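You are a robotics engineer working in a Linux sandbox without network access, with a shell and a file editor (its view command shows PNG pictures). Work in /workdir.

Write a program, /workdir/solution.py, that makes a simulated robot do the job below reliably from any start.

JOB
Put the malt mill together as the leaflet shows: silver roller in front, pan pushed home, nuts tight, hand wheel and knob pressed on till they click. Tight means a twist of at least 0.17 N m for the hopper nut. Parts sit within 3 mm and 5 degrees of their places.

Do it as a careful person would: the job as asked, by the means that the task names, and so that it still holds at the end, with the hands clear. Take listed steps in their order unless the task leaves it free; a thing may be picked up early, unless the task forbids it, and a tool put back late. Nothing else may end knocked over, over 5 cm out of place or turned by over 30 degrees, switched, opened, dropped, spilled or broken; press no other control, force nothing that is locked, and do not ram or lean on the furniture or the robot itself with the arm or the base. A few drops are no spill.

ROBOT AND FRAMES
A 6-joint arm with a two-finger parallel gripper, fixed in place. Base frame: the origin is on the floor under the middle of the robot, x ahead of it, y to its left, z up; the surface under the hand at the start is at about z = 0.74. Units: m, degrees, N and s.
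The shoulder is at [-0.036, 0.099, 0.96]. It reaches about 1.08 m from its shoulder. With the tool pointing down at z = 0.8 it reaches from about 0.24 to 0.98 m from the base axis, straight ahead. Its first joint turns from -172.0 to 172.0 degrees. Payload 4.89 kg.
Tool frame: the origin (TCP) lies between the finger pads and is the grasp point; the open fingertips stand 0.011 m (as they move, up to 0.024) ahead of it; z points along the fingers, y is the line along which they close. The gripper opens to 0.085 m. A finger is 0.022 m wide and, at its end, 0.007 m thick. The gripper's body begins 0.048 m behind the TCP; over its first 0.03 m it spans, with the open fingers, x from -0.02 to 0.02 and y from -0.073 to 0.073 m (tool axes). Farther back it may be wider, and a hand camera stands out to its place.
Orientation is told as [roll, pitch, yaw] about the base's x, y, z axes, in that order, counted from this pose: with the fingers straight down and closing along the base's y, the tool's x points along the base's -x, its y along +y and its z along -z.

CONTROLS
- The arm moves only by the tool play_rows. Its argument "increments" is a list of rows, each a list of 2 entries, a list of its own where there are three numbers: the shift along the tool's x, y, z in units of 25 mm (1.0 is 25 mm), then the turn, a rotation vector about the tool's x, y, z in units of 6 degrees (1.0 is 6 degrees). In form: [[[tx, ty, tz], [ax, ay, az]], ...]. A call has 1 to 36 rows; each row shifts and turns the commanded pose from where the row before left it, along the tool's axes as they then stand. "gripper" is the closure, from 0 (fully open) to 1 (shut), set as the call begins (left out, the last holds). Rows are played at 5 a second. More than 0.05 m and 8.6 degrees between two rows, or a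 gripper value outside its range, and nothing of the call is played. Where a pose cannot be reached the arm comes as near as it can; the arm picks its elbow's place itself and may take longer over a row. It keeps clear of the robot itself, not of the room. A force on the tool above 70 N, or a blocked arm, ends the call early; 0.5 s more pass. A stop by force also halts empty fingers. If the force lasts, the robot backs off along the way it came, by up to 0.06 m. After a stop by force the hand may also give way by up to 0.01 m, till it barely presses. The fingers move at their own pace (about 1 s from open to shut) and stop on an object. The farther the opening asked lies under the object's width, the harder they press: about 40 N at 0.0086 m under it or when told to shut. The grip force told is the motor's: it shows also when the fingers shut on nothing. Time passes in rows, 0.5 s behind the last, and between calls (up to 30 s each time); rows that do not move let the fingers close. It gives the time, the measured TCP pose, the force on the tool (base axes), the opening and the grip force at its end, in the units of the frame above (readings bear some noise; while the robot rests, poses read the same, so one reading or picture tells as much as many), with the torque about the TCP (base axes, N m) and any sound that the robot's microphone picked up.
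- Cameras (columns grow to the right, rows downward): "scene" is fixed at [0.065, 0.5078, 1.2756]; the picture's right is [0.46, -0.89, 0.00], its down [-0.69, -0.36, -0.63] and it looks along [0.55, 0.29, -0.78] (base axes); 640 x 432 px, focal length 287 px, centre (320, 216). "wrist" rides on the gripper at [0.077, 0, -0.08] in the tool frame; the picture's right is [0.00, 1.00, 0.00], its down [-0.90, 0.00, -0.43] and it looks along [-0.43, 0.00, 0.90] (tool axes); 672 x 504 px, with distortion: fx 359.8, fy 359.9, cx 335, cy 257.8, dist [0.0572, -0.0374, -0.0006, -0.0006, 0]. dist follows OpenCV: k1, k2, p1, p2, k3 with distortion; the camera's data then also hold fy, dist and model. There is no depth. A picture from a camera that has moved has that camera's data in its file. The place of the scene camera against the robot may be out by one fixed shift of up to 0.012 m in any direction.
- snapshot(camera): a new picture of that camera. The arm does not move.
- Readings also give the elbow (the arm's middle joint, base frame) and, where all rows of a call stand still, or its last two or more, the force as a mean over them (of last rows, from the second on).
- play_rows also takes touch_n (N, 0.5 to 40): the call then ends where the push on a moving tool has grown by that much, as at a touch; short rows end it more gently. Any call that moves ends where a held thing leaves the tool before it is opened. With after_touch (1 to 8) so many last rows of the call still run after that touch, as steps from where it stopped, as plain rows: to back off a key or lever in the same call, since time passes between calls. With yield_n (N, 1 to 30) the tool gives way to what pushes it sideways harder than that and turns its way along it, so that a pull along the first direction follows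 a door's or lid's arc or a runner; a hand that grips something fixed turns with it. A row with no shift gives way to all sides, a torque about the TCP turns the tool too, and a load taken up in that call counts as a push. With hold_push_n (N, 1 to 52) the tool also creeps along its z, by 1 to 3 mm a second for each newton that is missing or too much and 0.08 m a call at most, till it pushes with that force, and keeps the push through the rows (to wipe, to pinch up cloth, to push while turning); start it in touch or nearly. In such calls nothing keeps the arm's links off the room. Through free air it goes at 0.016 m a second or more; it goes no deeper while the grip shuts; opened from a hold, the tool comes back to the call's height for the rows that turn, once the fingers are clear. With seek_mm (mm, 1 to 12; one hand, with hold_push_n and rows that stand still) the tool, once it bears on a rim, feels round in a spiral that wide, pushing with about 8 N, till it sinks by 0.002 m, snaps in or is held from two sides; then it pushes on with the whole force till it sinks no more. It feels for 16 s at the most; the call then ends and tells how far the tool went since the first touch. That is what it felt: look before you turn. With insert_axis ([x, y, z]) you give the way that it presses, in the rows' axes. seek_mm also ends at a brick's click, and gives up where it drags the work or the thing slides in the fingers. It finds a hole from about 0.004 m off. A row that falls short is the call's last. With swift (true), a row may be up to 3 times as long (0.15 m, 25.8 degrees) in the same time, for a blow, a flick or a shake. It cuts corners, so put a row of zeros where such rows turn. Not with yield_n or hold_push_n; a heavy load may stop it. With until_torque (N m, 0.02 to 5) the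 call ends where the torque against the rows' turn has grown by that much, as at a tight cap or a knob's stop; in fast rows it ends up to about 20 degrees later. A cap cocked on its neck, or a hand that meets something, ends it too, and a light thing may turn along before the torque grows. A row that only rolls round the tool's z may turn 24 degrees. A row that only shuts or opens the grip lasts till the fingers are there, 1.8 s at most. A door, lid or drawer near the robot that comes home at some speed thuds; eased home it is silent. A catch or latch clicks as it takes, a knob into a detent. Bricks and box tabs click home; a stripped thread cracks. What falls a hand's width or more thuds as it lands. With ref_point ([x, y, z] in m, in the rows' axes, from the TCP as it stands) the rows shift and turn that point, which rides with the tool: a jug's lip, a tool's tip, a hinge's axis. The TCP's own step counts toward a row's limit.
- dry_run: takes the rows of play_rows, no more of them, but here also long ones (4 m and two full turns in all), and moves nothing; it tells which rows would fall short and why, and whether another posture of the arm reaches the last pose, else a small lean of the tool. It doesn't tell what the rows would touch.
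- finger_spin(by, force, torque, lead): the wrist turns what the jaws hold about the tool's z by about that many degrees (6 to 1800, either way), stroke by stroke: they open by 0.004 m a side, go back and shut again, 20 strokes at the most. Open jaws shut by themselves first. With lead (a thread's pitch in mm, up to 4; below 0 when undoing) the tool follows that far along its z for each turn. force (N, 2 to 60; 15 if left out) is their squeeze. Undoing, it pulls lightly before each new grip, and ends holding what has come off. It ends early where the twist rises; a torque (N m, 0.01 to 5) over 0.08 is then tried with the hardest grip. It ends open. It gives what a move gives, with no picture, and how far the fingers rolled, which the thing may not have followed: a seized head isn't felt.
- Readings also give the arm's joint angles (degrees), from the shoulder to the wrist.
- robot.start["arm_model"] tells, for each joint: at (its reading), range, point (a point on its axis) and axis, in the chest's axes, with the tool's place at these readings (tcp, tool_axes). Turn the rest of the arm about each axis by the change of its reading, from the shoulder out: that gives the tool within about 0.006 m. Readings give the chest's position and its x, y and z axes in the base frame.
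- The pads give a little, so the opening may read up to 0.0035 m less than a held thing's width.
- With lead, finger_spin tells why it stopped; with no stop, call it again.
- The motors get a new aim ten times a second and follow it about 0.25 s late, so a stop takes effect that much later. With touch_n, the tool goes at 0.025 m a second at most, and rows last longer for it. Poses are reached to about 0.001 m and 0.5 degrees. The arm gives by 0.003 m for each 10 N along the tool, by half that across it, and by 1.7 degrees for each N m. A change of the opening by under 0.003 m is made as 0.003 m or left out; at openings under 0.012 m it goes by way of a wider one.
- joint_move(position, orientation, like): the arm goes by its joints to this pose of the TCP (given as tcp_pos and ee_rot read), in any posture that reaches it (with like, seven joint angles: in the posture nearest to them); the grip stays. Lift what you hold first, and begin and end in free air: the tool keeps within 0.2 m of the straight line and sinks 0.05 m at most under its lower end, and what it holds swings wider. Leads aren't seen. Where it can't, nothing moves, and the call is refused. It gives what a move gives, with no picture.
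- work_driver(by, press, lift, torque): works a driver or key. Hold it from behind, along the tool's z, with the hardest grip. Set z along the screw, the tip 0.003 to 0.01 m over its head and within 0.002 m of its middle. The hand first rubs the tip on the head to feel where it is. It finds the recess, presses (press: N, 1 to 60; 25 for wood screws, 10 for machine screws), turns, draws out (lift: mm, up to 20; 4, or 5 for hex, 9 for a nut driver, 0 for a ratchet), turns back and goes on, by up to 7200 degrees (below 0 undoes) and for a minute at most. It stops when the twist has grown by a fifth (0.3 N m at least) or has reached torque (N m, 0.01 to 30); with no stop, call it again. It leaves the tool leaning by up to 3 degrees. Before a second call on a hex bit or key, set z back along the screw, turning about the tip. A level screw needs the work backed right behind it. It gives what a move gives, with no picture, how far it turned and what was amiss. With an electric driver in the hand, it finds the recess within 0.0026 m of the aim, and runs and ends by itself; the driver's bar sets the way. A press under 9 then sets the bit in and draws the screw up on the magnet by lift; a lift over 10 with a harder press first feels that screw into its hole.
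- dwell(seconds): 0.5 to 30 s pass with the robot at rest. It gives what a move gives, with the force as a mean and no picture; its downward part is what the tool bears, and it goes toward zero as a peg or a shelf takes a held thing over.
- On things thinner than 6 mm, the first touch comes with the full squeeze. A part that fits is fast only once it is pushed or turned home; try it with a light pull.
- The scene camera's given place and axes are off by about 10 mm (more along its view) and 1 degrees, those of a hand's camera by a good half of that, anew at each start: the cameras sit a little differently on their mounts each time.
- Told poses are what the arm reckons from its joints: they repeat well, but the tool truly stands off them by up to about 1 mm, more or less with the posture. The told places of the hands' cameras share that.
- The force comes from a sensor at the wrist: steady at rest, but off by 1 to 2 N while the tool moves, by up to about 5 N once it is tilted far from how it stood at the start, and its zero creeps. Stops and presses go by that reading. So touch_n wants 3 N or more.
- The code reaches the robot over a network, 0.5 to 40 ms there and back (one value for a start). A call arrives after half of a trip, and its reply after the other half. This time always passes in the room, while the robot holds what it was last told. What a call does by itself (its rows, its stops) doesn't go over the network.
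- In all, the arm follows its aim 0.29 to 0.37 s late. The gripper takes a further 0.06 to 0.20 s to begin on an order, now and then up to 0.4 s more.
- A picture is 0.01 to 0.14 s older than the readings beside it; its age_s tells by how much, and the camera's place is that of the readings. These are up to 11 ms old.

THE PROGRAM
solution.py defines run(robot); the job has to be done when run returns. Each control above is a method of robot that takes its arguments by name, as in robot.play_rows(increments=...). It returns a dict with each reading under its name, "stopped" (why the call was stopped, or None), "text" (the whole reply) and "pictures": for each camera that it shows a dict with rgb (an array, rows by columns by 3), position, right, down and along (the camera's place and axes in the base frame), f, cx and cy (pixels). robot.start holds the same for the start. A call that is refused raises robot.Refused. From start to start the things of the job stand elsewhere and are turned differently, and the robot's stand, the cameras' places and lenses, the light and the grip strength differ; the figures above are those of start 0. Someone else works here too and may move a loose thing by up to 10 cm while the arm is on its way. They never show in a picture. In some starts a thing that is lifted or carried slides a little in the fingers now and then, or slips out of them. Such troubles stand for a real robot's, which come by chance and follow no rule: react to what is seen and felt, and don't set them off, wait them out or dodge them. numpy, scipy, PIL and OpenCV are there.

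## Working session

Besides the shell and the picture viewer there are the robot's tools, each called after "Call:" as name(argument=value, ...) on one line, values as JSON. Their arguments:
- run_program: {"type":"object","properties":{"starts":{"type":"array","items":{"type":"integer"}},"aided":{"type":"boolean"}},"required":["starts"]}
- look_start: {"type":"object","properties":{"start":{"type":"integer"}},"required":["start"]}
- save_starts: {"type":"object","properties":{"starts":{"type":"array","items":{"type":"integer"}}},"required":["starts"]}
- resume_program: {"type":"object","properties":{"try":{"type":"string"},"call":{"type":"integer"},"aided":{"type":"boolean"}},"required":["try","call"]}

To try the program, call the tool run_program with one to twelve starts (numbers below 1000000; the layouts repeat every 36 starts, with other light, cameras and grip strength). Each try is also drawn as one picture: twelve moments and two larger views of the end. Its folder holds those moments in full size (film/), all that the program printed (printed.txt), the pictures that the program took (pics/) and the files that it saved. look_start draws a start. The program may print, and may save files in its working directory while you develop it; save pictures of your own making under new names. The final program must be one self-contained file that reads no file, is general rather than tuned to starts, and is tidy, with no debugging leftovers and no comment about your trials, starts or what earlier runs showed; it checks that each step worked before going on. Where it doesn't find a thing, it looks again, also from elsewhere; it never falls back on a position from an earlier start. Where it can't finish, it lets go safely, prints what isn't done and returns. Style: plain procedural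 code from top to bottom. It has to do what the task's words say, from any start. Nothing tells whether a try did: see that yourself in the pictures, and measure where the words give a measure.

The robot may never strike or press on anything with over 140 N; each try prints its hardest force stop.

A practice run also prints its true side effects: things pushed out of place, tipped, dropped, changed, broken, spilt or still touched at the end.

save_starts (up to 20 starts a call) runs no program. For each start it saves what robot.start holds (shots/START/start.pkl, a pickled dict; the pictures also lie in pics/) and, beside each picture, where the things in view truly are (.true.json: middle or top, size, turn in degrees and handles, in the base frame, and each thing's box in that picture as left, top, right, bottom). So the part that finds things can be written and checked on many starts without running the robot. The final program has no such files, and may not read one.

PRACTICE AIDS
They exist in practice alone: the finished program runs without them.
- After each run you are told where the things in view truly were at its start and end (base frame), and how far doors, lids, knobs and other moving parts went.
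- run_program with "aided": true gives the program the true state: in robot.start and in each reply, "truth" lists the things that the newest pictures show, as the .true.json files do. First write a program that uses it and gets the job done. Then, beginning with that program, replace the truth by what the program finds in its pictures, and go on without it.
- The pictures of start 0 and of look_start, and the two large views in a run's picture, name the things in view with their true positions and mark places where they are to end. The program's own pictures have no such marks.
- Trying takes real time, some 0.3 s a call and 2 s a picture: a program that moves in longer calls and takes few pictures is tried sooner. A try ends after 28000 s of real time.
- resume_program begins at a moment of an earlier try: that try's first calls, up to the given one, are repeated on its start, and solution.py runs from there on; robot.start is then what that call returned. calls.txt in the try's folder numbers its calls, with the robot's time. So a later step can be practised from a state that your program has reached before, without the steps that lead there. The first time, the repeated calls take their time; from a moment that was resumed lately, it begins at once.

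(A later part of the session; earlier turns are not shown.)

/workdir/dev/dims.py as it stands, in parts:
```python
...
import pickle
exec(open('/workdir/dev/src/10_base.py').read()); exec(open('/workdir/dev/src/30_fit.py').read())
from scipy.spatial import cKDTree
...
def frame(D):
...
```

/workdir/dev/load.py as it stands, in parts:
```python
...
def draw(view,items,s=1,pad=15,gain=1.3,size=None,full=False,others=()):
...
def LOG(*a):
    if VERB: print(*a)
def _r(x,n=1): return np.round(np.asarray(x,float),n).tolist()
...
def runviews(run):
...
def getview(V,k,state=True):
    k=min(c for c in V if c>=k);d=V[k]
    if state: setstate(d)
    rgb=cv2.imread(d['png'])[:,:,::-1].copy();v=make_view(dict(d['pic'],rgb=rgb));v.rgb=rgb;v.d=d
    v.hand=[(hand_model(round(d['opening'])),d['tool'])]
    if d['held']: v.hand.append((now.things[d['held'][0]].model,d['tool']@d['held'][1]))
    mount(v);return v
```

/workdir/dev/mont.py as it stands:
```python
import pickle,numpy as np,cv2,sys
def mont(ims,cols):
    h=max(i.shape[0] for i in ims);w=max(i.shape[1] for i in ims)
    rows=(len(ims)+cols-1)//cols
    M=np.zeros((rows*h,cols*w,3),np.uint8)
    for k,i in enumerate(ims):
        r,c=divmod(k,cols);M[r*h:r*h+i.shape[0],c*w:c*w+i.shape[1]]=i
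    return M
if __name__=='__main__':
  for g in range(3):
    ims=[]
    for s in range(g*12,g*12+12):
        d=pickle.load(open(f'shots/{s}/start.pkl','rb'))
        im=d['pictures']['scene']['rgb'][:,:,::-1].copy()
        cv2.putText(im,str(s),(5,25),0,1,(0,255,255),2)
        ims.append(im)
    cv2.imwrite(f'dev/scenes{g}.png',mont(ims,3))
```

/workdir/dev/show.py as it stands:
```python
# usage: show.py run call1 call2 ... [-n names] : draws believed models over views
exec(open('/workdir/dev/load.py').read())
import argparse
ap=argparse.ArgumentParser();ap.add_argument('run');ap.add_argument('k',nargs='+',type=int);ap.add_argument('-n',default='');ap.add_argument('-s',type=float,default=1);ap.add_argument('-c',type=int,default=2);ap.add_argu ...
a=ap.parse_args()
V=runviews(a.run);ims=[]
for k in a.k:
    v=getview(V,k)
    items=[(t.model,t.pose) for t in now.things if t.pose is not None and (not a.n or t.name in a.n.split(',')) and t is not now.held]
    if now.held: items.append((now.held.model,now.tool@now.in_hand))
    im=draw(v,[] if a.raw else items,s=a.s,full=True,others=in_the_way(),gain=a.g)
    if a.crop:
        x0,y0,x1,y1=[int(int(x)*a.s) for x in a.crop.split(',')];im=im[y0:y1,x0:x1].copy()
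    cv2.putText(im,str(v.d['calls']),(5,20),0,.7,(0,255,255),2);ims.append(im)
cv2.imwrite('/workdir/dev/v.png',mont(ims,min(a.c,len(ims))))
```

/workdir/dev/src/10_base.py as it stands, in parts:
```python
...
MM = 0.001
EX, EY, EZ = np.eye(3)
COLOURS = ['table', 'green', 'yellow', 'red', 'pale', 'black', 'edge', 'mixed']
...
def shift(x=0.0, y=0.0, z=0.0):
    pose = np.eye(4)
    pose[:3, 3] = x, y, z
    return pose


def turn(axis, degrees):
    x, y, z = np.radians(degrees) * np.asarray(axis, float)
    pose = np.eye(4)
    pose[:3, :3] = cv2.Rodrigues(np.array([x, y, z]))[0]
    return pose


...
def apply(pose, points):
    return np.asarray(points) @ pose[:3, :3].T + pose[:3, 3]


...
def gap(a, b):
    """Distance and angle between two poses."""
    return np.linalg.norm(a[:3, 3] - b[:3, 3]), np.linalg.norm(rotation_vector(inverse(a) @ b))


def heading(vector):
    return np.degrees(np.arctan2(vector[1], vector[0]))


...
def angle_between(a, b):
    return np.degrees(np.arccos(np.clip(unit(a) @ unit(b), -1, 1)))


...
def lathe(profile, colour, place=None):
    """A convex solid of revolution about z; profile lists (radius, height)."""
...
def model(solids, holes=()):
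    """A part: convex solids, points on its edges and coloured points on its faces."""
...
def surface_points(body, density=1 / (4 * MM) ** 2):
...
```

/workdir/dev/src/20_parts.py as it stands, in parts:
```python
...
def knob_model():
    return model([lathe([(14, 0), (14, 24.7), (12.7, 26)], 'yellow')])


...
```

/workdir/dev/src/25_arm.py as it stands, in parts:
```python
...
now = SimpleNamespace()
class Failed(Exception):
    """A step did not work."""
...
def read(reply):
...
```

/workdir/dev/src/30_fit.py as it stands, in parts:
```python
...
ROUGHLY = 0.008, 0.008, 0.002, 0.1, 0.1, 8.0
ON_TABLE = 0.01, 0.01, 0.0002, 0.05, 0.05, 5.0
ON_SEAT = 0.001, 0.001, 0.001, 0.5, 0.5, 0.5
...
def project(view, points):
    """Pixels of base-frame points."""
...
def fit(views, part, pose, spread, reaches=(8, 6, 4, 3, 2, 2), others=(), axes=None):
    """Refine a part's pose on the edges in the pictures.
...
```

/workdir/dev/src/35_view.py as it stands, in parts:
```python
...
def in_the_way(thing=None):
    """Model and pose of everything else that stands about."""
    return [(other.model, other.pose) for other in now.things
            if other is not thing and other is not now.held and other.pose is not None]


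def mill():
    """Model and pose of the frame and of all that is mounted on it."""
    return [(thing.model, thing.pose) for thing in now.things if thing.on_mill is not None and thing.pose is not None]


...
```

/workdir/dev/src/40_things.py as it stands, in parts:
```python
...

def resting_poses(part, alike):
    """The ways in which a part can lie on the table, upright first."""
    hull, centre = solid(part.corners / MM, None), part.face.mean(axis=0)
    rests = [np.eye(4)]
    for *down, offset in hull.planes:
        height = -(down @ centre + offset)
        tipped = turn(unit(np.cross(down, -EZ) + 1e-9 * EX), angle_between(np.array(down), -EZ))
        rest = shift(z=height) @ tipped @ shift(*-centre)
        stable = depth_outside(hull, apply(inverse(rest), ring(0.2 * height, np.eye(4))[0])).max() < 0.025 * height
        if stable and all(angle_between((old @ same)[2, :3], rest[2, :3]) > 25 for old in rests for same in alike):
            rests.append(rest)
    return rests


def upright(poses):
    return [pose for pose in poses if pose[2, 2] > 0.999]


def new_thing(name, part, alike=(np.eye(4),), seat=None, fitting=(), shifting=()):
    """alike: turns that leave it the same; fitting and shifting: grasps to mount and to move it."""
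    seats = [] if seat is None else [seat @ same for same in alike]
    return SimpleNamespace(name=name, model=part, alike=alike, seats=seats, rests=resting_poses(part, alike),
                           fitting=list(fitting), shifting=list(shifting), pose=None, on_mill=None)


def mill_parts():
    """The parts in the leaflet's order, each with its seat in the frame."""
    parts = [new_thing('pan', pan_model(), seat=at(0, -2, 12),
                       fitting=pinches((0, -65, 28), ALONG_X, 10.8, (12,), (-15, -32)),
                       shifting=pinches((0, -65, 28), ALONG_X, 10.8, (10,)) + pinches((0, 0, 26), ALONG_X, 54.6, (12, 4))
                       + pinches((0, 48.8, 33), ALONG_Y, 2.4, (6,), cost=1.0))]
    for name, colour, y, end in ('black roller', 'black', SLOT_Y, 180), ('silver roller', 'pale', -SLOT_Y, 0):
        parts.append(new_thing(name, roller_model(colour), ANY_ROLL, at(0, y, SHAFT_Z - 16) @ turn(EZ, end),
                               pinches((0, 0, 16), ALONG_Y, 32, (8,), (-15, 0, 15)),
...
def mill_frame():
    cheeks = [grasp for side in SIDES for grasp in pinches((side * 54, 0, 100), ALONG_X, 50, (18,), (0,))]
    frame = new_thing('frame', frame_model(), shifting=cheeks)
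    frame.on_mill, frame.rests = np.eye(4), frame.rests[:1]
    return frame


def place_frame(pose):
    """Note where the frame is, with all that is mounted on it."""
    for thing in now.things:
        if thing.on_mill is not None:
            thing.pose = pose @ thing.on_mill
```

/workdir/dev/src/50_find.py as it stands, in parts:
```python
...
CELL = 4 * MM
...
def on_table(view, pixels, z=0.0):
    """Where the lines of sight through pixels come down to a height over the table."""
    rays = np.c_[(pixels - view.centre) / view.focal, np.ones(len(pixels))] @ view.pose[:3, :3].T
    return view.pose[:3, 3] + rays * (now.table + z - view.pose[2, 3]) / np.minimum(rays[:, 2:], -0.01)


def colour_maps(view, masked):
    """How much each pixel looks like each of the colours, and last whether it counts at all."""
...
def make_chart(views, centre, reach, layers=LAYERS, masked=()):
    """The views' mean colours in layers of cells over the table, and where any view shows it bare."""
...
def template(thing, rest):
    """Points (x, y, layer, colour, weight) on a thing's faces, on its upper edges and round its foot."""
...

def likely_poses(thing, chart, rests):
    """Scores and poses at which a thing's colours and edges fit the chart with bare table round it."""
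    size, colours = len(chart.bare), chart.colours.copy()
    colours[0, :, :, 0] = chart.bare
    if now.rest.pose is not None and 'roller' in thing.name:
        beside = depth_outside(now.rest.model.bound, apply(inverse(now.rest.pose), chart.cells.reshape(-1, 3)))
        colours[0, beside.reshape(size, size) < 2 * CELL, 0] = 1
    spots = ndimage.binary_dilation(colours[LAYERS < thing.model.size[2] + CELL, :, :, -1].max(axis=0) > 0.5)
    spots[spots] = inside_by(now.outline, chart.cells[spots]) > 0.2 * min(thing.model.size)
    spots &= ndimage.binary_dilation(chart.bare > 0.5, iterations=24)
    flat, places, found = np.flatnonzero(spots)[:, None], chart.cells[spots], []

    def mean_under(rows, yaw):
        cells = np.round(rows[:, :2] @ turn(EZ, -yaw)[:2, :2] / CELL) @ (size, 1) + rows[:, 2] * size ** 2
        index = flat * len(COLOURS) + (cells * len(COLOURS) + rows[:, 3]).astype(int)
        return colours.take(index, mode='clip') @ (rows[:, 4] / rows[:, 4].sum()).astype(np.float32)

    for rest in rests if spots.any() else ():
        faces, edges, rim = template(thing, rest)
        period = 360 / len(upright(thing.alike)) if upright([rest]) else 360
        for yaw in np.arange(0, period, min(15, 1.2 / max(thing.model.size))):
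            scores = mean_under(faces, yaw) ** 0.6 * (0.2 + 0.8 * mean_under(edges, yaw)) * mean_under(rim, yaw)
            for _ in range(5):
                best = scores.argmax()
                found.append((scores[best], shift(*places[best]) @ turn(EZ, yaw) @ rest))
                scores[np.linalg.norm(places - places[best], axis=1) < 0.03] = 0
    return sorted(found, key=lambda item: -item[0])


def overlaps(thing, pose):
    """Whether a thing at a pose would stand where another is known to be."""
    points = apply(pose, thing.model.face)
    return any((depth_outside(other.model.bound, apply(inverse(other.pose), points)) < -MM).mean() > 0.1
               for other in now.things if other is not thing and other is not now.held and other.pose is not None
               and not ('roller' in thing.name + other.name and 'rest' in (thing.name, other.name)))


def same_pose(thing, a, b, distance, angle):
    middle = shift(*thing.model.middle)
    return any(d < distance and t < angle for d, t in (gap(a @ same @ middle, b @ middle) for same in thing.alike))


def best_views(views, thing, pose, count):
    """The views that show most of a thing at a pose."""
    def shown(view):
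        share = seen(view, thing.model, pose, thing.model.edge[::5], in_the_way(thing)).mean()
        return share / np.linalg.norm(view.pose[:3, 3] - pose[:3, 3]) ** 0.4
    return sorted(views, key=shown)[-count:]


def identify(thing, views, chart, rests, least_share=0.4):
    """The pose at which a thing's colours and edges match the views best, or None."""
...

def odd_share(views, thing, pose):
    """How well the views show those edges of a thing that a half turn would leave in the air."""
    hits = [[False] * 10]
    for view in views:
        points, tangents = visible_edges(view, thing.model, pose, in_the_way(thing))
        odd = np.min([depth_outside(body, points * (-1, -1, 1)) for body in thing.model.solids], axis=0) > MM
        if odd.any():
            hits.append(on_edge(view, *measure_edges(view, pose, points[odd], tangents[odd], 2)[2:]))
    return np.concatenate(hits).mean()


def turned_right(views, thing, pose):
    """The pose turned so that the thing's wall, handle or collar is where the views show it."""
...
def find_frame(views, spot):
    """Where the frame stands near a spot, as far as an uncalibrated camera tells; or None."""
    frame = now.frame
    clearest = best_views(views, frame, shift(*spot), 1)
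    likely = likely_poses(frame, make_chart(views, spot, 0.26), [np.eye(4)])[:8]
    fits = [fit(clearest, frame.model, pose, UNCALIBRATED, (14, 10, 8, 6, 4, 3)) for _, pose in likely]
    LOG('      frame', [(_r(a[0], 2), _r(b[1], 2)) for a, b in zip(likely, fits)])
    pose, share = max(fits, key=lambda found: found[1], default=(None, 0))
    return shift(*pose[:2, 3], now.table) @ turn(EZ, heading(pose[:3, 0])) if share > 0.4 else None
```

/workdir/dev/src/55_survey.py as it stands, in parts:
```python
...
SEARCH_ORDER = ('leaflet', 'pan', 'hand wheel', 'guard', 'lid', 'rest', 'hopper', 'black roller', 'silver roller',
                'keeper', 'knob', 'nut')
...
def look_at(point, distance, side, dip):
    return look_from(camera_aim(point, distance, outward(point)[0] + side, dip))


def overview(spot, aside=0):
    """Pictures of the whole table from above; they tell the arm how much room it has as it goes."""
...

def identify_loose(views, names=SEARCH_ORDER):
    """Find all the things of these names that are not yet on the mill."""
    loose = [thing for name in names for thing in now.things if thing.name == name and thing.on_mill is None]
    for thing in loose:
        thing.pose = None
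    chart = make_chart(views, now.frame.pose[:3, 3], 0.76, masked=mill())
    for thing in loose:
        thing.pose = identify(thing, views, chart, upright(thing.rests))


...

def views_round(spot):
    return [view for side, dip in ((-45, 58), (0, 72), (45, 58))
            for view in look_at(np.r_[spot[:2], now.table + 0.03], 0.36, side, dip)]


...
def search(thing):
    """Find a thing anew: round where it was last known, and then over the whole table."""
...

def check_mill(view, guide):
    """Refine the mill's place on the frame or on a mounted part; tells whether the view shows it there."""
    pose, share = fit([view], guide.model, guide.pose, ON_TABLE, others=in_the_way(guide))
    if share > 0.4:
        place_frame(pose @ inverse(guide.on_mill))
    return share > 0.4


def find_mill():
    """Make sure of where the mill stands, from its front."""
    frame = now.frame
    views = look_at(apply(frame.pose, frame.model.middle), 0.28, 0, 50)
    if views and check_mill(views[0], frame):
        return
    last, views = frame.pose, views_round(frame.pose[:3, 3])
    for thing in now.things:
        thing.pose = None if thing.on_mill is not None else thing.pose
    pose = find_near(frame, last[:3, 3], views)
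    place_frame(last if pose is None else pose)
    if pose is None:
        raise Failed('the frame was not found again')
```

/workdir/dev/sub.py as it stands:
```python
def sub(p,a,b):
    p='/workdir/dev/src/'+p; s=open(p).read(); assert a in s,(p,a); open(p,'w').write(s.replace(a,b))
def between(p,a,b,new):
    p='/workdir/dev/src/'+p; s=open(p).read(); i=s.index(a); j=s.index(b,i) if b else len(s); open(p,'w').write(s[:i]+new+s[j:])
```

View /workdir/dev/v.png

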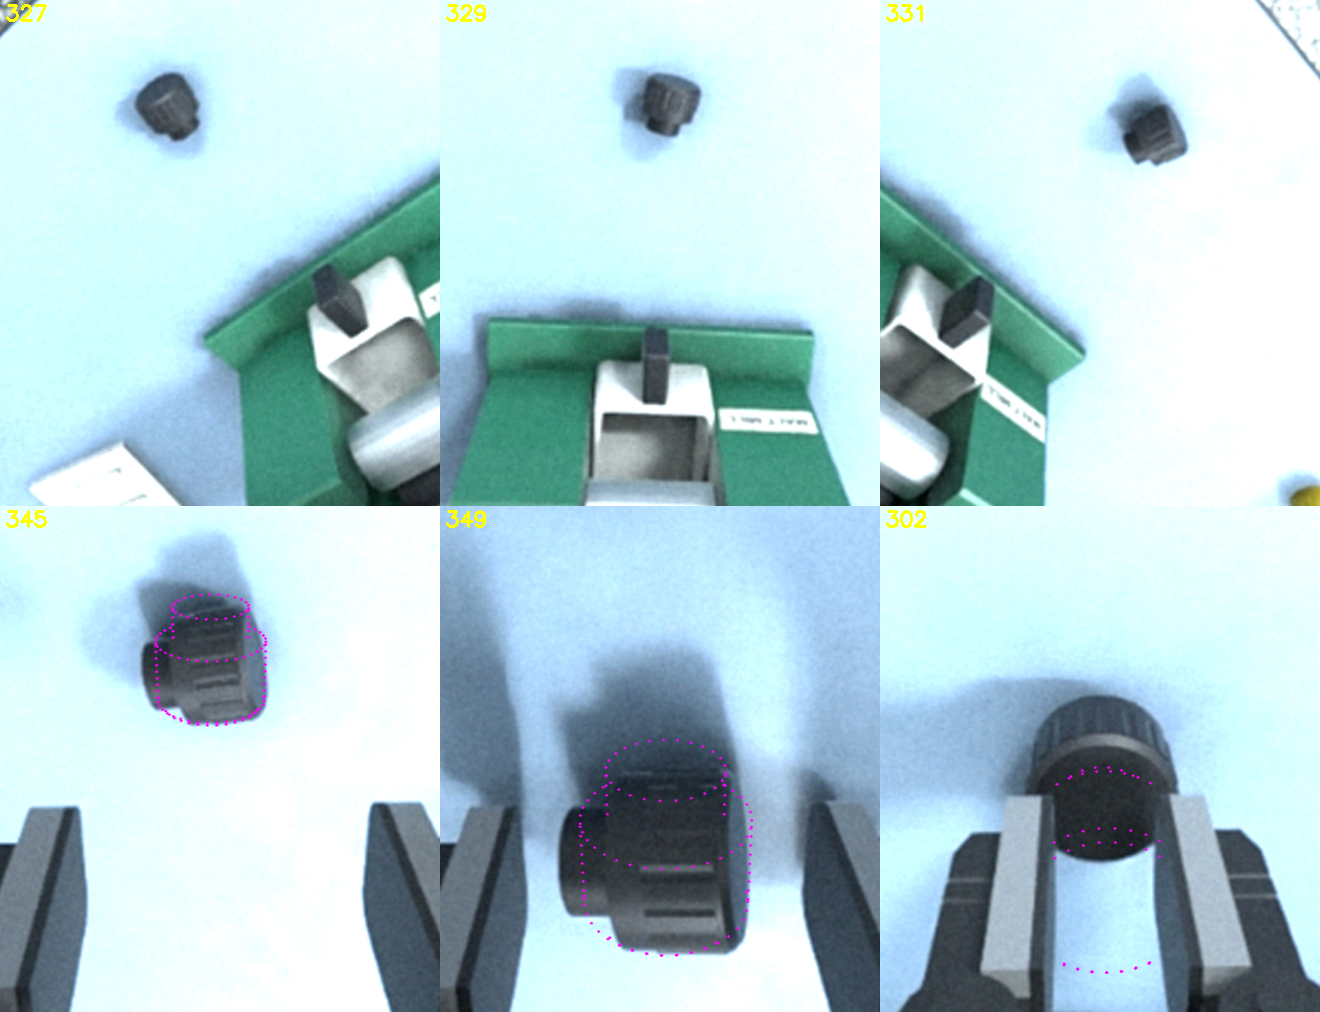

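```bash
cd /workdir && cat > dev/crop.py <<'E'
# usage: crop.py run x,y,z half_px scale call... : crops round a base point
exec(open('/workdir/dev/load.py').read())
V=runviews(sys.argv[1]);p=np.array([float(x) for x in sys.argv[2].split(',')]);h=int(sys.argv[3]);s=float(sys.argv[4]);ims=[]
for k in sys.argv[5:]:
    v=getview(V,int(k));u,w=project(v,p[None])[0].astype(int)
    im=cv2.copyMakeBorder(v.rgb[:,:,::-1],h,h,h,h,0)[max(w,0):w+2*h,max(u,0):u+2*h]
    if im.shape[:2]!=(2*h,2*h): continue
    im=cv2.resize(np.clip(im*1.3,0,255).astype(np.uint8),None,fx=s,fy=s,interpolation=cv2.INTER_CUBIC)
    cv2.putText(im,str(v.d['calls']),(5,20),0,.7,(0,255,255),2);ims.append(im)
cv2.imwrite('/workdir/dev/v.png',mont(ims,min(4,len(ims))))
E
python3 dev/crop.py 030_start10 0.44,0.789,0.754 32 4 490 492 494 496 508 510 511 513; cp dev/v.png dev/v1.png; python3 dev/show.py 030_start10 628 630 631 --raw -c 3 -s 0.7; grep -E '#(49[0-9]|50[0-9]|51[0-4]|62[0-9]|63[0-9]) look' runs/030_start10*/log.txt | tr '\n' ' '
```

```text
 926.9 #490 look  929.5 #492 look  932.0 #494 look  936.4 #496 look  941.6 #500 look  959.6 #507 look  963.1 #509 look  966.9 #511 look  981.9 #513 look 1224.1 #622 look 1240.8 #627 look 1244.5 #629 look 1248.6 #631 look 
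```

View /workdir/dev/v1.png

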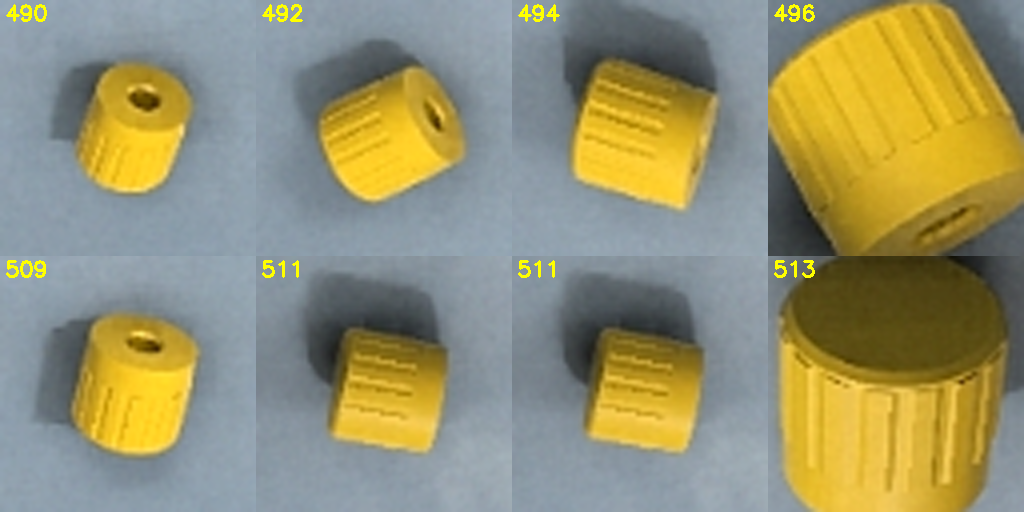

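View /workdir/dev/v.png

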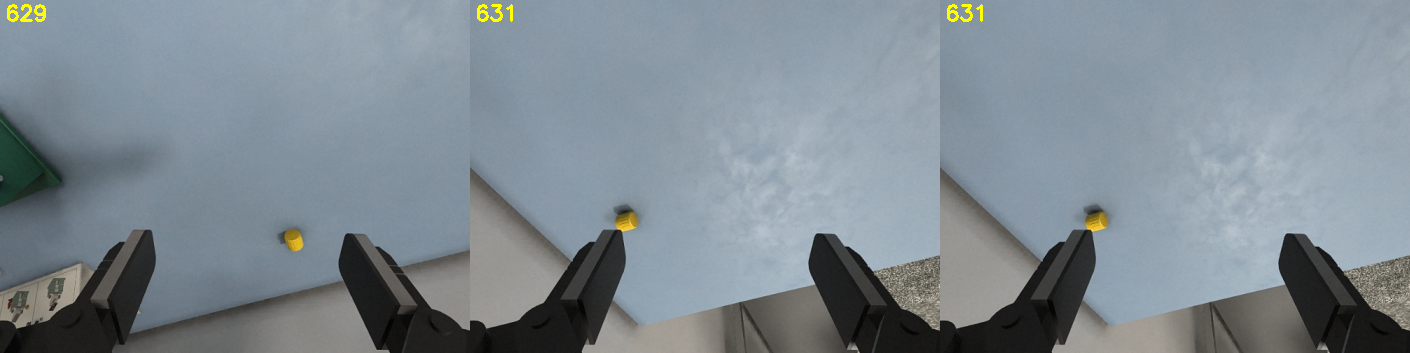

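```bash
cd /workdir && for r in runs/02[6-9]* runs/030*; do grep -H -E 'TROUBLE' $r/log.txt | sed 's/runs.//; s/.log.txt//; s/, / /g; s/the commanded pose.*//; s/the held thing left the tool/LEFT/' | cut -c1-120; done | grep -E 'LEFT|slipped'; echo; grep -h 'in hand' runs/029*/log.txt runs/030*/log.txt | sed 's/, / /g' | tr -d '[]' | awk '{d=sqrt($4^2+$6^2); if(d>2.5) print $4,$6,$10}' | tr '\n' ';'
```

```text
028_start30: 264.9 TROUBLE the arm was stopped on its way: stopped in row 5: LEFT; 
029_start0: 944.1 TROUBLE the arm was stopped on its way: stopped in row 18: LEFT; 
029_start0:1073.5 TROUBLE the arm was stopped on its way: stopped in row 14: LEFT; 
029_start3: 820.6 TROUBLE the arm was stopped on its way: stopped in row 11: LEFT; 
029_start3: 848.2 TROUBLE the arm was stopped on its way: stopped in row 3: LEFT; 
029_start30: 234.4 TROUBLE the arm was stopped on its way: stopped in row 11: LEFT; 
029_start30: 988.4 TROUBLE the lid slipped out of the fingers
029_start4: 198.0 TROUBLE the arm was stopped on its way: stopped in row 4: LEFT; 
029_start8: 225.4 TROUBLE the keeper slipped out of the fingers
029_start9: 267.6 TROUBLE the arm was stopped on its way: stopped in row 10: LEFT; 
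030_start10: 910.6 TROUBLE knob [-408.0 46.0 129.0]  in row 4: LEFT; 
030_start10: 991.2 TROUBLE knob [-305.0 103.0 115.0]  in row 6: LEFT; 
030_start10:1227.8 TROUBLE knob [-343.0 153.0 122.0]  in row 14: LEFT; 
030_start15: 207.7 TROUBLE keeper [-51.0 -181.0 198.0]  in row 4: LEFT; 
030_start15: 240.4 TROUBLE keeper [-38.0 -231.0 48.0] the keeper slipped out of the fingers
030_start15: 338.7 TROUBLE keeper [141.0 -281.0 76.0]  in row 1: LEFT; 
030_start15: 398.4 TROUBLE hopper [-196.0 37.0 230.0]  in row 5: LEFT; 
030_start24: 562.7 TROUBLE nut [7.0 -148.0 57.0] the nut slipped out of the fingers
030_start24: 590.8 TROUBLE nut [7.0 -150.0 191.0]  in row 5: LEFT; 

0.3 -6.0 0.82;-1.2 -3.3 0.66;1.1 5.0 0.80;-0.5 -5.2 0.91;-1.4 -3.2 0.90;0.7 -3.1 0.90;1.2 3.7 0.76;-1.3 -3.1 0.60;-0.8 4.4 0.38;-0.9 3.1 0.43;-0.2 4.0 0.41;0.0 -21.1 0.49;6.7 -5.2 0.79;1.7 2.5 0.45;0.2 -3.0 0.99;-0.7 2.5 0.88;5.5 3.2 0.22;
```

```bash
cd /workdir && python3 -c "
import json,glob
f=glob.glob('shots/0/**/*wrist*.true.json',recursive=True)[0]
d=json.load(open(f))
print(type(d)); t=d if isinstance(d,list) else d.get('things',d)
for x in t[:3]: print(x)
"; cat dev/build.sh dev/sub.py dev/mont.py; ls runs/030_start10* | head -20; nproc
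```

```text
<class 'dict'>
{'name': 'mill frame', 'centre': [0.434, 0.632, 0.808], 'size': [0.166, 0.14, 0.137], 'yaw': 132.0, 'tilt': 0, 'foot_top_z': [0.74, 0.877], 'box': [373, 117, 603, 328]}
{'name': 'grist pan', 'centre': [0.172, 0.571, 0.761], 'size': [0.055, 0.126, 0.042], 'yaw': -66.0, 'tilt': 0, 'foot_top_z': [0.74, 0.782], 'box': [422, -4, 480, 21]}
{'name': 'drive roller', 'centre': [0.59, 0.418, 0.762], 'size': [0.032, 0.032, 0.175], 'yaw': -161.0, 'tilt': 90, 'foot_top_z': [0.745, 0.779], 'box': [232, 308, 354, 349]}
#!/bin/bash
cd /workdir; cat dev/src/*.py "$@" > solution.py; python3 -c "import ast;ast.parse(open('solution.py').read())"; wc -l solution.py
def sub(p,a,b):
    p='/workdir/dev/src/'+p; s=open(p).read(); assert a in s,(p,a); open(p,'w').write(s.replace(a,b))
def between(p,a,b,new):
    p='/workdir/dev/src/'+p; s=open(p).read(); i=s.index(a); j=s.index(b,i) if b else len(s); open(p,'w').write(s[:i]+new+s[j:])
import pickle,numpy as np,cv2,sys
def mont(ims,cols):
    h=max(i.shape[0] for i in ims);w=max(i.shape[1] for i in ims)
    rows=(len(ims)+cols-1)//cols
    M=np.zeros((rows*h,cols*w,3),np.uint8)
    for k,i in enumerate(ims):
        r,c=divmod(k,cols);M[r*h:r*h+i.shape[0],c*w:c*w+i.shape[1]]=i
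    return M
if __name__=='__main__':
  for g in range(3):
    ims=[]
    for s in range(g*12,g*12+12):
        d=pickle.load(open(f'shots/{s}/start.pkl','rb'))
        im=d['pictures']['scene']['rgb'][:,:,::-1].copy()
        cv2.putText(im,str(s),(5,25),0,1,(0,255,255),2)
        ims.append(im)
    cv2.imwrite(f'dev/scenes{g}.png',mont(ims,3))
calls.txt
film
film.png
log.txt
pics
printed.txt
solution.py
state_112.pkl
state_128.pkl
state_144.pkl
state_160.pkl
state_179.pkl
state_30.pkl
state_306.pkl
state_431.pkl
state_452.pkl
state_472.pkl
state_49.pkl
state_494.pkl
state_511.pkl
2
```

```bash
cd /workdir && cat > dev/inhand.py <<'E'
import glob,re,sys,numpy as np,collections
A=collections.defaultdict(list);B=collections.defaultdict(list)
for run in sys.argv[1:]:
  for f in glob.glob('/workdir/runs/%s*/log.txt'%run):
    name=None;st=0
    for l in open(f):
        m=re.search(r'> take (.*) #',l)
        if m: name=m.group(1);st=0
        if 'in hand' in l:
            v=[float(x) for x in re.findall(r'-?\d+\.\d+',l)][1:]
            (A if st==0 else B)[name].append(v);st+=1
np.set_printoptions(precision=2,suppress=True,linewidth=150)
for D,t in((A,'lift'),(B,'hover')):
  for n,v in D.items():
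    v=np.array(v);print(t,'%-14s'%n,len(v),'med',np.median(v[:,:3],0),'p90',np.percentile(np.abs(v[:,:3]),90,0),'share',np.percentile(v[:,6],[0,10,50]))
E
python3 dev/inhand.py 029 030; grep -A22 'mount_part lid' runs/030_start14*/log.txt | grep -v look$ | cut -c1-120; grep -A22 'mount_part lid' runs/030_start18*/log.txt | grep -v look$ | cut -c1-120
```

```text
lift frame          18 med [-0.2  -0.1  -0.65] p90 [0.33 0.43 1.1 ] share [0.55 0.58 0.69]
lift pan            24 med [0.   0.5  0.15] p90 [0.17 1.27 0.87] share [0.58 0.69 0.77]
lift black roller   23 med [0.2 0.  0.3] p90 [0.4  0.38 0.66] share [0.67 0.84 0.89]
lift silver roller  24 med [ 0.  -0.1  0.1] p90 [0.47 0.3  0.4 ] share [0.62 0.78 0.85]
lift keeper         53 med [-0.1 -0.1  0.4] p90 [0.4  0.48 0.8 ] share [0.49 0.94 0.98]
lift hopper         34 med [0.   0.   0.35] p90 [0.4 0.5 0.6] share [0.66 0.73 0.84]
lift nut            47 med [-0.1  0.1  0.3] p90 [0.4  0.4  0.74] share [0.22 0.79 0.86]
lift guard          25 med [-0.1  0.   0. ] p90 [0.56 0.4  0.46] share [0.77 0.79 0.86]
lift lid            28 med [ 0.   -0.05 -0.3 ] p90 [1.23 2.21 0.83] share [0.43 0.73 0.86]
lift knob           25 med [-0.1  0.1  1.3] p90 [1.04 0.8  3.22] share [0.38 0.53 0.87]
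lift hand wheel     28 med [-0.1  0.   0.2] p90 [0.6 0.3 0.6] share [0.78 0.81 0.87]
hover pan            23 med [0.  0.3 0.2] p90 [0.4  1.08 0.98] share [0.49 0.65 0.73]
hover black roller   23 med [0.1 0.  0.4] p90 [0.3  0.38 0.68] share [0.63 0.82 0.89]
hover silver roller  23 med [ 0.  -0.5  0.4] p90 [0.4  0.8  0.68] share [0.66 0.73 0.85]
hover keeper         46 med [ 0.  -0.2  0.5] p90 [0.4 0.5 0.9] share [0.88 0.94 0.98]
hover hopper         23 med [0.  0.1 0.3] p90 [0.4  0.48 0.68] share [0.75 0.82 0.89]
hover nut            45 med [-0.1  0.1  0.5] p90 [0.66 0.3  0.9 ] share [0.73 0.79 0.86]
hover guard          25 med [-0.1  0.  -0.3] p90 [0.5  0.4  2.66] share [0.77 0.83 0.9 ]
hover lid            28 med [ 0.1   0.   -0.15] p90 [0.86 0.7  0.89] share [0.45 0.58 0.83]
hover knob           24 med [-0.3   0.1   1.75] p90 [1.   0.4  2.92] share [0.43 0.77 0.84]
hover hand wheel     21 med [ 0.3 -0.1  0.8] p90 [0.7 0.5 1. ] share [0.69 0.76 0.9 ]
 796.0 > mount_part lid #443 cpu 30
 796.0 plan lid 0.06
 796.0 > take lid #443 cpu 30
 801.5    fit lid [-0.6, 0.3, -0.1, 0.0, -0.0, -0.3] 0.88
 807.8 #449 10 {'touch_n': 8.0} F [-0.5, 0.2, 0.7] w 36.0  
 807.8    fit lid [0.1, -0.5, -0.3, 0.0, -0.0, -0.0] 0.90
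 810.7    in hand [-0.1, -1.0, -0.3, 0.0, 0.0, 0.0] 0.92 [0.0, -1.1, -0.4, 0.0, -0.3, 0.7] 0.97
 810.7 > line_up #453 cpu 31
 817.5    fit hopper [0.2, -0.2, 0.1, 0.0, -0.0, 0.2] 0.74
 817.5    in hand [-0.0, 3.7, -0.7, -0.0, -0.0, 0.0] 0.63 [-0.2, 3.8, 0.7, -2.7, 0.1, -0.2] 0.63
 825.8 #460 17 {'touch_n': 12.0} F [-1.2, -0.6, 11.2] w 18.0  
 825.8 way [-0.5, -0.3, -2.4]
 825.8 > release #460 cpu 31
 828.9    fit hopper [-0.1, 0.0, 0.1, -0.0, -0.0, -0.1] 0.78
 828.9 seated lid [-0.4, -0.7, 0.8, -0.2, 0.0, 0.7] 0.59
 828.9 > mount_part knob #463 cpu 31
 828.9 plan knob 2.54
 828.9 > take knob #463 cpu 31
 863.2 > mount_part lid #458 cpu 41
 863.2 plan lid None
 863.2 > plan_shift lid #458 cpu 41
 863.2 > take lid #458 cpu 44
 871.7    fit lid [2.2, 0.5, 0.0, 0.0, 0.0, 0.9] 0.51
 879.3 #465 10 {'touch_n': 8.0} F [1.1, -1.0, 0.4] w 36.1  
 879.3    fit lid [-0.6, 0.7, -0.3, -0.0, 0.0, 0.1] 0.37
 882.5    in hand [6.7, 3.1, -5.2, -0.0, 0.0, 0.0] 0.79 [6.7, 3.1, -5.4, -0.0, 1.4, -0.0] 0.84
 882.5 > set_down #469 cpu 44
 892.4 #471 26 {'touch_n': 6.0} F [1.2, -0.7, 1.2] w 17.6 stopped in row 24: force on the tool chan 
 893.8 #472 5 {'touch_n': 6.0} F [1.2, -0.6, 0.9] w 17.6 stopped in row 4: force on the tool chang 
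 893.8 > release #472 cpu 45
 896.7 > search lid #474 cpu 45
 906.6        lid 0.64 0.75 [309.0, 634.0, 739.0] 35
 906.6    fit lid [-0.0, -0.1, -0.0, -0.0, -0.0, 0.0] 0.75
 906.6 plan lid 0.06
 906.6 > take lid #481 cpu 45
```

```bash
cd /workdir && cp -r dev/src dev/src_030
cat > /tmp/ed.py <<'E'
exec(open('/workdir/dev/sub.py').read())
sub('20_parts.py',"""    return model([lathe([(14, 0), (14, 24.7), (12.7, 26)], 'yellow')])""","""    return model([lathe([(14, 0), (14, 24.7), (12.7, 26)], 'yellow')], [((0, 0, 0), 4.6)])""")
between('40_things.py','def resting_poses','def upright','')
between('40_things.py','def new_thing','def mill_parts','''def new_thing(name, part, alike=(np.eye(4),), seat=None, fitting=(), shifting=()):
    """alike: turns that leave it the same; fitting and shifting: grasps to mount and to move it."""
    seats = [] if seat is None else [seat @ same for same in alike]
    return SimpleNamespace(name=name, model=part, alike=alike, seats=seats, rests=[np.eye(4)],
                           fitting=list(fitting), shifting=list(shifting), pose=None, on_mill=None)


''')
sub('40_things.py',"frame.on_mill, frame.rests = np.eye(4), frame.rests[:1]","frame.on_mill = np.eye(4)")
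sub('50_find.py','def likely_poses(thing, chart, rests):','def likely_poses(thing, chart):')
sub('50_find.py','''    for rest in rests if spots.any() else ():
        faces, edges, rim = template(thing, rest)
        period = 360 / len(upright(thing.alike)) if upright([rest]) else 360
        for yaw in np.arange(0, period, min(15, 1.2 / max(thing.model.size))):''','''    for rest in thing.rests if spots.any() else ():
        faces, edges, rim = template(thing, rest)
        for yaw in np.arange(0, 360 / len(upright(thing.alike)), min(15, 1.2 / max(thing.model.size))):''')
between('50_find.py','def same_pose','def best_views','''def turned_apart(thing, turns, pose):
    """The angles between some rotation matrices and a thing's pose, up to the thing's symmetry."""
    traces = np.einsum('nij,kij->nk', turns, (pose @ np.array(thing.alike))[:, :3, :3])
    return np.degrees(np.arccos(np.clip((traces.max(axis=1) - 1) / 2, -1, 1)))


def same_pose(thing, a, b, distance, angle):
    apart = np.linalg.norm(apply(a, thing.model.middle) - apply(b, thing.model.middle))
    return apart < distance and turned_apart(thing, a[None, :3, :3], b)[0] < angle


''')
between('50_find.py','def identify','def odd_share','''def identify(thing, views, chart):
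    """The upright pose at which a thing's colours and edges match the views best, or None."""
    tried, best = [], (0.0, None)
    for score, pose in likely_poses(thing, chart):
        if len(tried) == 20 or score < 0.1 or best[0] > score + 0.85:
            break
        if any(same_pose(thing, pose, old, 0.015, 25) for old in tried) or \\
                sum(gap(pose, old)[0] < 0.05 for old in tried) > 4 or overlaps(thing, pose):
            continue
        tried.append(pose)
        pose, share = fit(best_views(views, thing, pose, 3), thing.model, pose, ROUGHLY, (10, 8, 6, 4, 3, 2),
                          in_the_way(thing))
        LOG('      ', thing.name, '%.2f %.2f' % (score, share), _r(pose[:3, 3] / MM, 0), round(heading(pose[:3, 0])))
        if share > 0.4 and score + 1.5 * share > best[0]:
            best = score + 1.5 * share, pose
    if best[1] is None:
        return None
    views = best_views(views, thing, best[1], 4)
    pose = fit(views, thing.model, turned_right(views, thing, best[1]), ROUGHLY, (4, 3), in_the_way(thing))[0]
    return fit(views, thing.model, levelled(thing, pose), ON_TABLE, (3, 2), in_the_way(thing))[0]


def levelled(thing, pose):
    """The nearest pose in which a thing stands upright on the table or on the rollers' rest."""
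    pose = max((pose @ same for same in thing.alike), key=lambda same: round(same[2, 2], 6))
    height = min((now.table + rest[2, 3] for rest in thing.rests), key=lambda z: abs(z - pose[2, 3]))
    return shift(*pose[:2, 3], height) @ turn(EZ, heading(pose[:3, 0]))


''')
sub('50_find.py',"make_chart(views, spot, 0.26), [np.eye(4)])[:8]","make_chart(views, spot, 0.26))[:8]")
sub('55_survey.py',"identify(thing, views, chart, upright(thing.rests))\n","identify(thing, views, chart)\n")
open('/workdir/dev/src/52_stray.py','w').write('''

# ---------------------------------------------------------------- things that lie any way up

GRID = 48
HEIGHTS = np.arange(0.01, 0.24, 0.012)


def colours_of(thing):
    return np.unique(thing.model.colour)


def lookalikes(thing):
    """Model and pose of those solids of the other things that share a colour with a thing."""
    colours = ['mixed'] + [body.colour for body in thing.model.solids]
    return [(SimpleNamespace(solids=[body for body in other.solids if body.colour in colours]), pose)
            for other, pose in in_the_way(thing)]


def stray_spots(thing, views, centre, reach):
    """The middles of the patches in a thing's main colour that no other thing accounts for."""
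    chart = make_chart(views, centre, reach, HEIGHTS, lookalikes(thing))
    points = chart.cells + HEIGHTS[:, None, None, None] * EZ
    width = np.median(thing.model.size)
    match = chart.colours[..., COLOURS.index(thing.model.solids[0].colour)] ** 2
    match = ndimage.gaussian_filter(match, 0.3 * width / np.array([0.012, CELL, CELL]), mode='nearest')
    beside_mill = np.linalg.norm(chart.cells - now.frame.pose[:3, 3], axis=2) > 0.12
    match[(HEIGHTS > width / 2 + 0.02)[:, None, None] & beside_mill] = 0
    spots = []
    while match.max() > 0.1 and len(spots) < 3:
        spots.append(points.reshape(-1, 3)[match.argmax()])
        LOG('      stray', thing.name, _r(spots[-1] / MM, 0), '%.2f' % match.max())
        match[np.linalg.norm(points - spots[-1], axis=3) < 0.03 + max(thing.model.size) / 2] = 0
    return spots


def patch_round(view, thing, spot):
    """A coarse window of a view round a spot: where it shows a thing's colours, and where it counts."""
    colours = colour_maps(view, lookalikes(thing))
    half = (np.linalg.norm(thing.model.size) / 2 + 0.015) * view.focal[0] / np.linalg.norm(view.pose[:3, 3] - spot)
    corner, cell = project(view, spot[None])[0] - half, 2 * half / GRID
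    pixels = (corner + (np.mgrid[:GRID, :GRID].T + 0.5) * cell).astype(np.float32)
    window = cv2.remap(cv2.GaussianBlur(colours, (0, 0), 0.3 * cell), pixels, None, cv2.INTER_NEAREST)
    return SimpleNamespace(view=view, corner=corner, cell=cell, counts=window[..., -1].ravel(),
                           shows=window[..., colours_of(thing)].sum(axis=2).ravel())


def cover(patches, points, turns, places):
    """How well the points, turned and placed in each of the ways, cover the patches and nothing else."""
    placed = points @ turns.transpose(0, 2, 1) + places[:, None]
    both, either = 0.0, 1e-6
    for patch in patches:
        cells = ((project(patch.view, placed.reshape(-1, 3)) - patch.corner) / patch.cell).astype(int)
        covered = np.zeros((len(places), GRID * GRID), np.float32)
        np.put_along_axis(covered, (cells.clip(0, GRID - 1) @ (1, GRID)).reshape(len(places), -1), 1, axis=1)
        both += covered @ patch.shows
        either += covered @ (patch.counts - patch.shows) + patch.shows.sum()
    return both / either


def covering_poses(thing, views, spot):
    """Scores and poses, turned in all ways, at which a thing covers its colours round a spot."""
    part, chance = thing.model, np.random.default_rng(0)
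    patches = [patch_round(view, thing, spot) for view in views]
    centre = part.face.mean(axis=0)
    points = np.vstack([surface_points(body, (30 / max(part.size)) ** 2) for body in part.solids]) - centre

    def tried(turns, places):
        places[:, 2] = np.maximum(places[:, 2], now.table - (turns[:, 2] @ (part.corners - centre).T).min(axis=1))
        return cover(patches, points, turns, places), turns, places

    def improved(rotation, place, scales):
        for scale in scales:
            steps = scale * np.vstack([np.zeros(6), chance.normal(size=(40, 6))])
            scores, turns, places = tried(Rotation.from_rotvec(0.2 * steps[:, 3:]).as_matrix() @ rotation,
                                          place + 0.08 * max(part.size) * steps[:, :3])
            rotation, place = turns[scores.argmax()], places[scores.argmax()]
        pose = shift(*place)
        pose[:3, :3] = rotation
        return scores.max(), pose

    every_turn = Rotation.from_quat(chance.normal(size=(900, 4))).as_matrix()
    for _ in range(2):
        scores, turns, places = tried(every_turn, np.tile(spot, (len(every_turn), 1)))
        spot = improved(turns[scores.argmax()], places[scores.argmax()], (1.5, 1, 1, 0.5))[1][:3, 3]
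    found = []
    while scores.max() > 0 and len(found) < 16:
        score, pose = improved(turns[scores.argmax()], places[scores.argmax()], (0.8, 0.6, 0.4, 0.3, 0.2, 0.1))
        found.append((score, pose @ shift(*-centre)))
        start = np.eye(4)
        start[:3, :3] = turns[scores.argmax()]
        scores[turned_apart(thing, turns, start) < 30] = 0
    return found


def pose_in(views, thing, spot, guesses=()):
    """The pose that fits close views best, among some guesses and all turns round a spot; or None."""
    others, found = in_the_way(thing), []
    for pose in list(guesses) + [pose for _, pose in covering_poses(thing, views, spot)]:
        found.append(fit(views, thing.model, pose, ANYHOW, (10, 7, 5, 3, 2), others))
    pose = max(found, key=lambda result: result[1])[0]
    pose, share = fit(views, thing.model, turned_right(views, thing, pose), ANYHOW, (4, 3, 2), others)
    LOG('      poses', thing.name, _r(sorted((s for _, s in found), reverse=True)[:6], 2), '%.2f' % share, _r(apply(pose, thing.model.middle) / MM, 0), 'tilt %.0f' % angle_between(pose[:3, 2], EZ))
    if same_pose(thing, pose, levelled(thing, pose), 3 * MM, 5):
        pose = fit(views, thing.model, levelled(thing, pose), ON_TABLE, (3, 2), others)[0]
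    return pose if share > 0.5 else None
''')
sub('30_fit.py',"ON_TABLE = ","ANYHOW = 0.004, 0.004, 0.004, 6.0, 6.0, 6.0\nON_TABLE = ")
between('55_survey.py','def views_round','def check_mill','''def views_round(spot, distance):
    """Pictures of a spot from three sides, as far as the arm gets to them."""
    views = []
    for choices in ((-50, 55), (-30, 45), (-30, 65)), ((0, 75), (0, 55), (0, 35)), ((50, 55), (30, 45), (30, 65)):
        views += next(filter(None, (look_at(spot, distance, side, dip) for side, dip in choices)), [])
    return views


def examine(thing, spot, guesses=()):
    """How a thing lies round a spot, from close views; None where it is not there."""
    distance = 0.19 + max(thing.model.size) / 2
    views = views_round(spot, distance)
    if len(views) < 2:
        views += views_round(spot, distance + 0.1)
    return pose_in(views, thing, (stray_spots(thing, views, spot, 0.06) + [spot])[0], guesses) if views else None


def find_in(views, thing, centre, reach):
    """Examine the spots round a centre where the views hint at a thing; gives its pose or None."""
    standing = identify(thing, views, make_chart(views, centre, reach, masked=mill()))
    hints = [] if standing is None else [(apply(standing, thing.model.middle), [standing])]
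    hints += [(spot, []) for spot in stray_spots(thing, views, centre, reach)
              if not hints or np.linalg.norm(spot - hints[0][0]) > 0.03]
    return next((pose for pose in (examine(thing, *hint) for hint in hints) if pose is not None), None)


def search(thing):
    """Find a thing anew: round where it was last known, and then over the whole table."""
    last, thing.pose, middle = thing.pose, None, now.frame.pose[:3, 3]
    if last is not None:
        spot = np.r_[last[:2, 3], now.table + 0.03]
        thing.pose = find_in(views_round(spot, 0.38), thing, spot, 0.28)
    for aside in 5, -8:
        if thing.pose is None:
            views = overview(middle, aside)
            identify_loose(views, [name for name in SEARCH_ORDER[1:] if name != thing.name])
            thing.pose = find_in(views, thing, middle, 0.76)
    if thing.pose is None:
        raise Failed('the %s was not found' % thing.name)


''')
between('55_survey.py',"    last, views = frame.pose, views_round",None,'''    last, views = frame.pose, views_round(frame.pose[:3, 3], 0.38)
    for thing in now.things:
        thing.pose = None if thing.on_mill is not None else thing.pose
    pose = identify(frame, views, make_chart(views, last[:3, 3], 0.28))
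    place_frame(last if pose is None else pose)
    if pose is None:
        raise Failed('the frame was not found again')
''')
E
python3 /tmp/ed.py && cat > dev/t10.py <<'E'
exec(open('/workdir/dev/load.py').read())
VERB=True
def test(run,ks,name,idx=0):
    V=runviews(run);views=[getview(V,k) for k in ks]
    t=[t for t in now.things if t.name==name][idx];t.pose=None
    t0=time.time()
    c=on_table(views[1],views[1].centre[None],0.03)[0]
    spots=stray_spots(t,views,c,0.28);t1=time.time()
    p=pose_in(views,t,spots[0]);print(run,name,'time %.1f %.1f'%(t1-t0,time.time()-t1))
    return [draw(v,[(t.model,p)],size=200) for v in views] if p is not None else []
ims=test('030_start24',(327,329,331),'nut',1)+test('030_start10',(490,492,494),'knob')+test('030_start10',(509,511),'knob')
cv2.imwrite('/workdir/dev/v.png',mont(ims,6))
E
python3 dev/t10.py
```

```text
      stray nut [596.0, 672.0, 870.0] 0.90
      stray nut [584.0, 628.0, 894.0] 0.87
      stray nut [540.0, 552.0, 786.0] 0.87
      poses nut [0.0, 0.0, 0.0, 0.0, 0.0, 0.0] 0.00 [598.0, 670.0, 874.0] tilt 156
030_start24 nut time 0.2 1.0
      stray knob [442.0, 788.0, 750.0] 0.86
      stray knob [406.0, 780.0, 774.0] 0.13
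      poses knob [0.94, 0.94, 0.93, 0.85, 0.84, 0.72] 0.96 [439.0, 789.0, 754.0] tilt 89
030_start10 knob time 0.2 1.3
      stray knob [440.0, 791.0, 750.0] 0.85
      poses knob [0.92, 0.91, 0.9, 0.85, 0.84, 0.75] 0.91 [440.0, 790.0, 754.0] tilt 90
030_start10 knob time 0.2 0.9
```

View /workdir/dev/v.png

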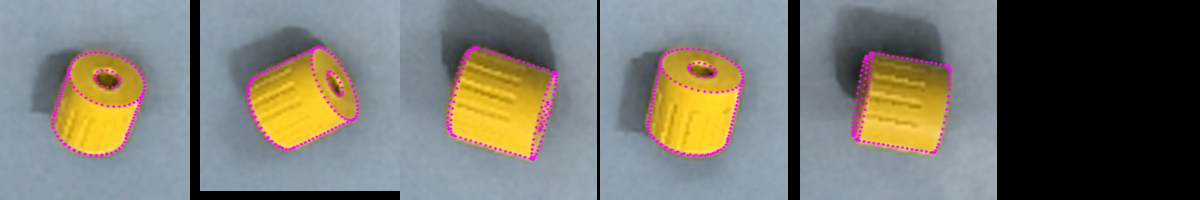

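```bash
cd /workdir && cat > dev/t11.py <<'E'
exec(open('/workdir/dev/load.py').read())
V=runviews(sys.argv[1]);name=sys.argv[2];idx=int(sys.argv[3]);views=[getview(V,int(k)) for k in sys.argv[4:]]
t=[t for t in now.things if t.name==name][idx];t.pose=None
ims=[]
for v in views:
    c=colour_maps(v,lookalikes(t));m=c[...,colours_of(t)].sum(2)
    im=v.rgb[:,:,::-1].astype(float)*(0.4+0.6*c[...,-1:]);im=im*(1-0.7*m[...,None])+0.7*m[...,None]*np.array([0,0,255])
    ims.append(cv2.resize(im.clip(0,255).astype(np.uint8),None,fx=.65,fy=.65,interpolation=cv2.INTER_AREA))
cv2.imwrite('/workdir/dev/v.png',mont(ims,3))
E
python3 dev/t11.py 030_start24 nut 1 327 329 331
```

```text
(no output)
```

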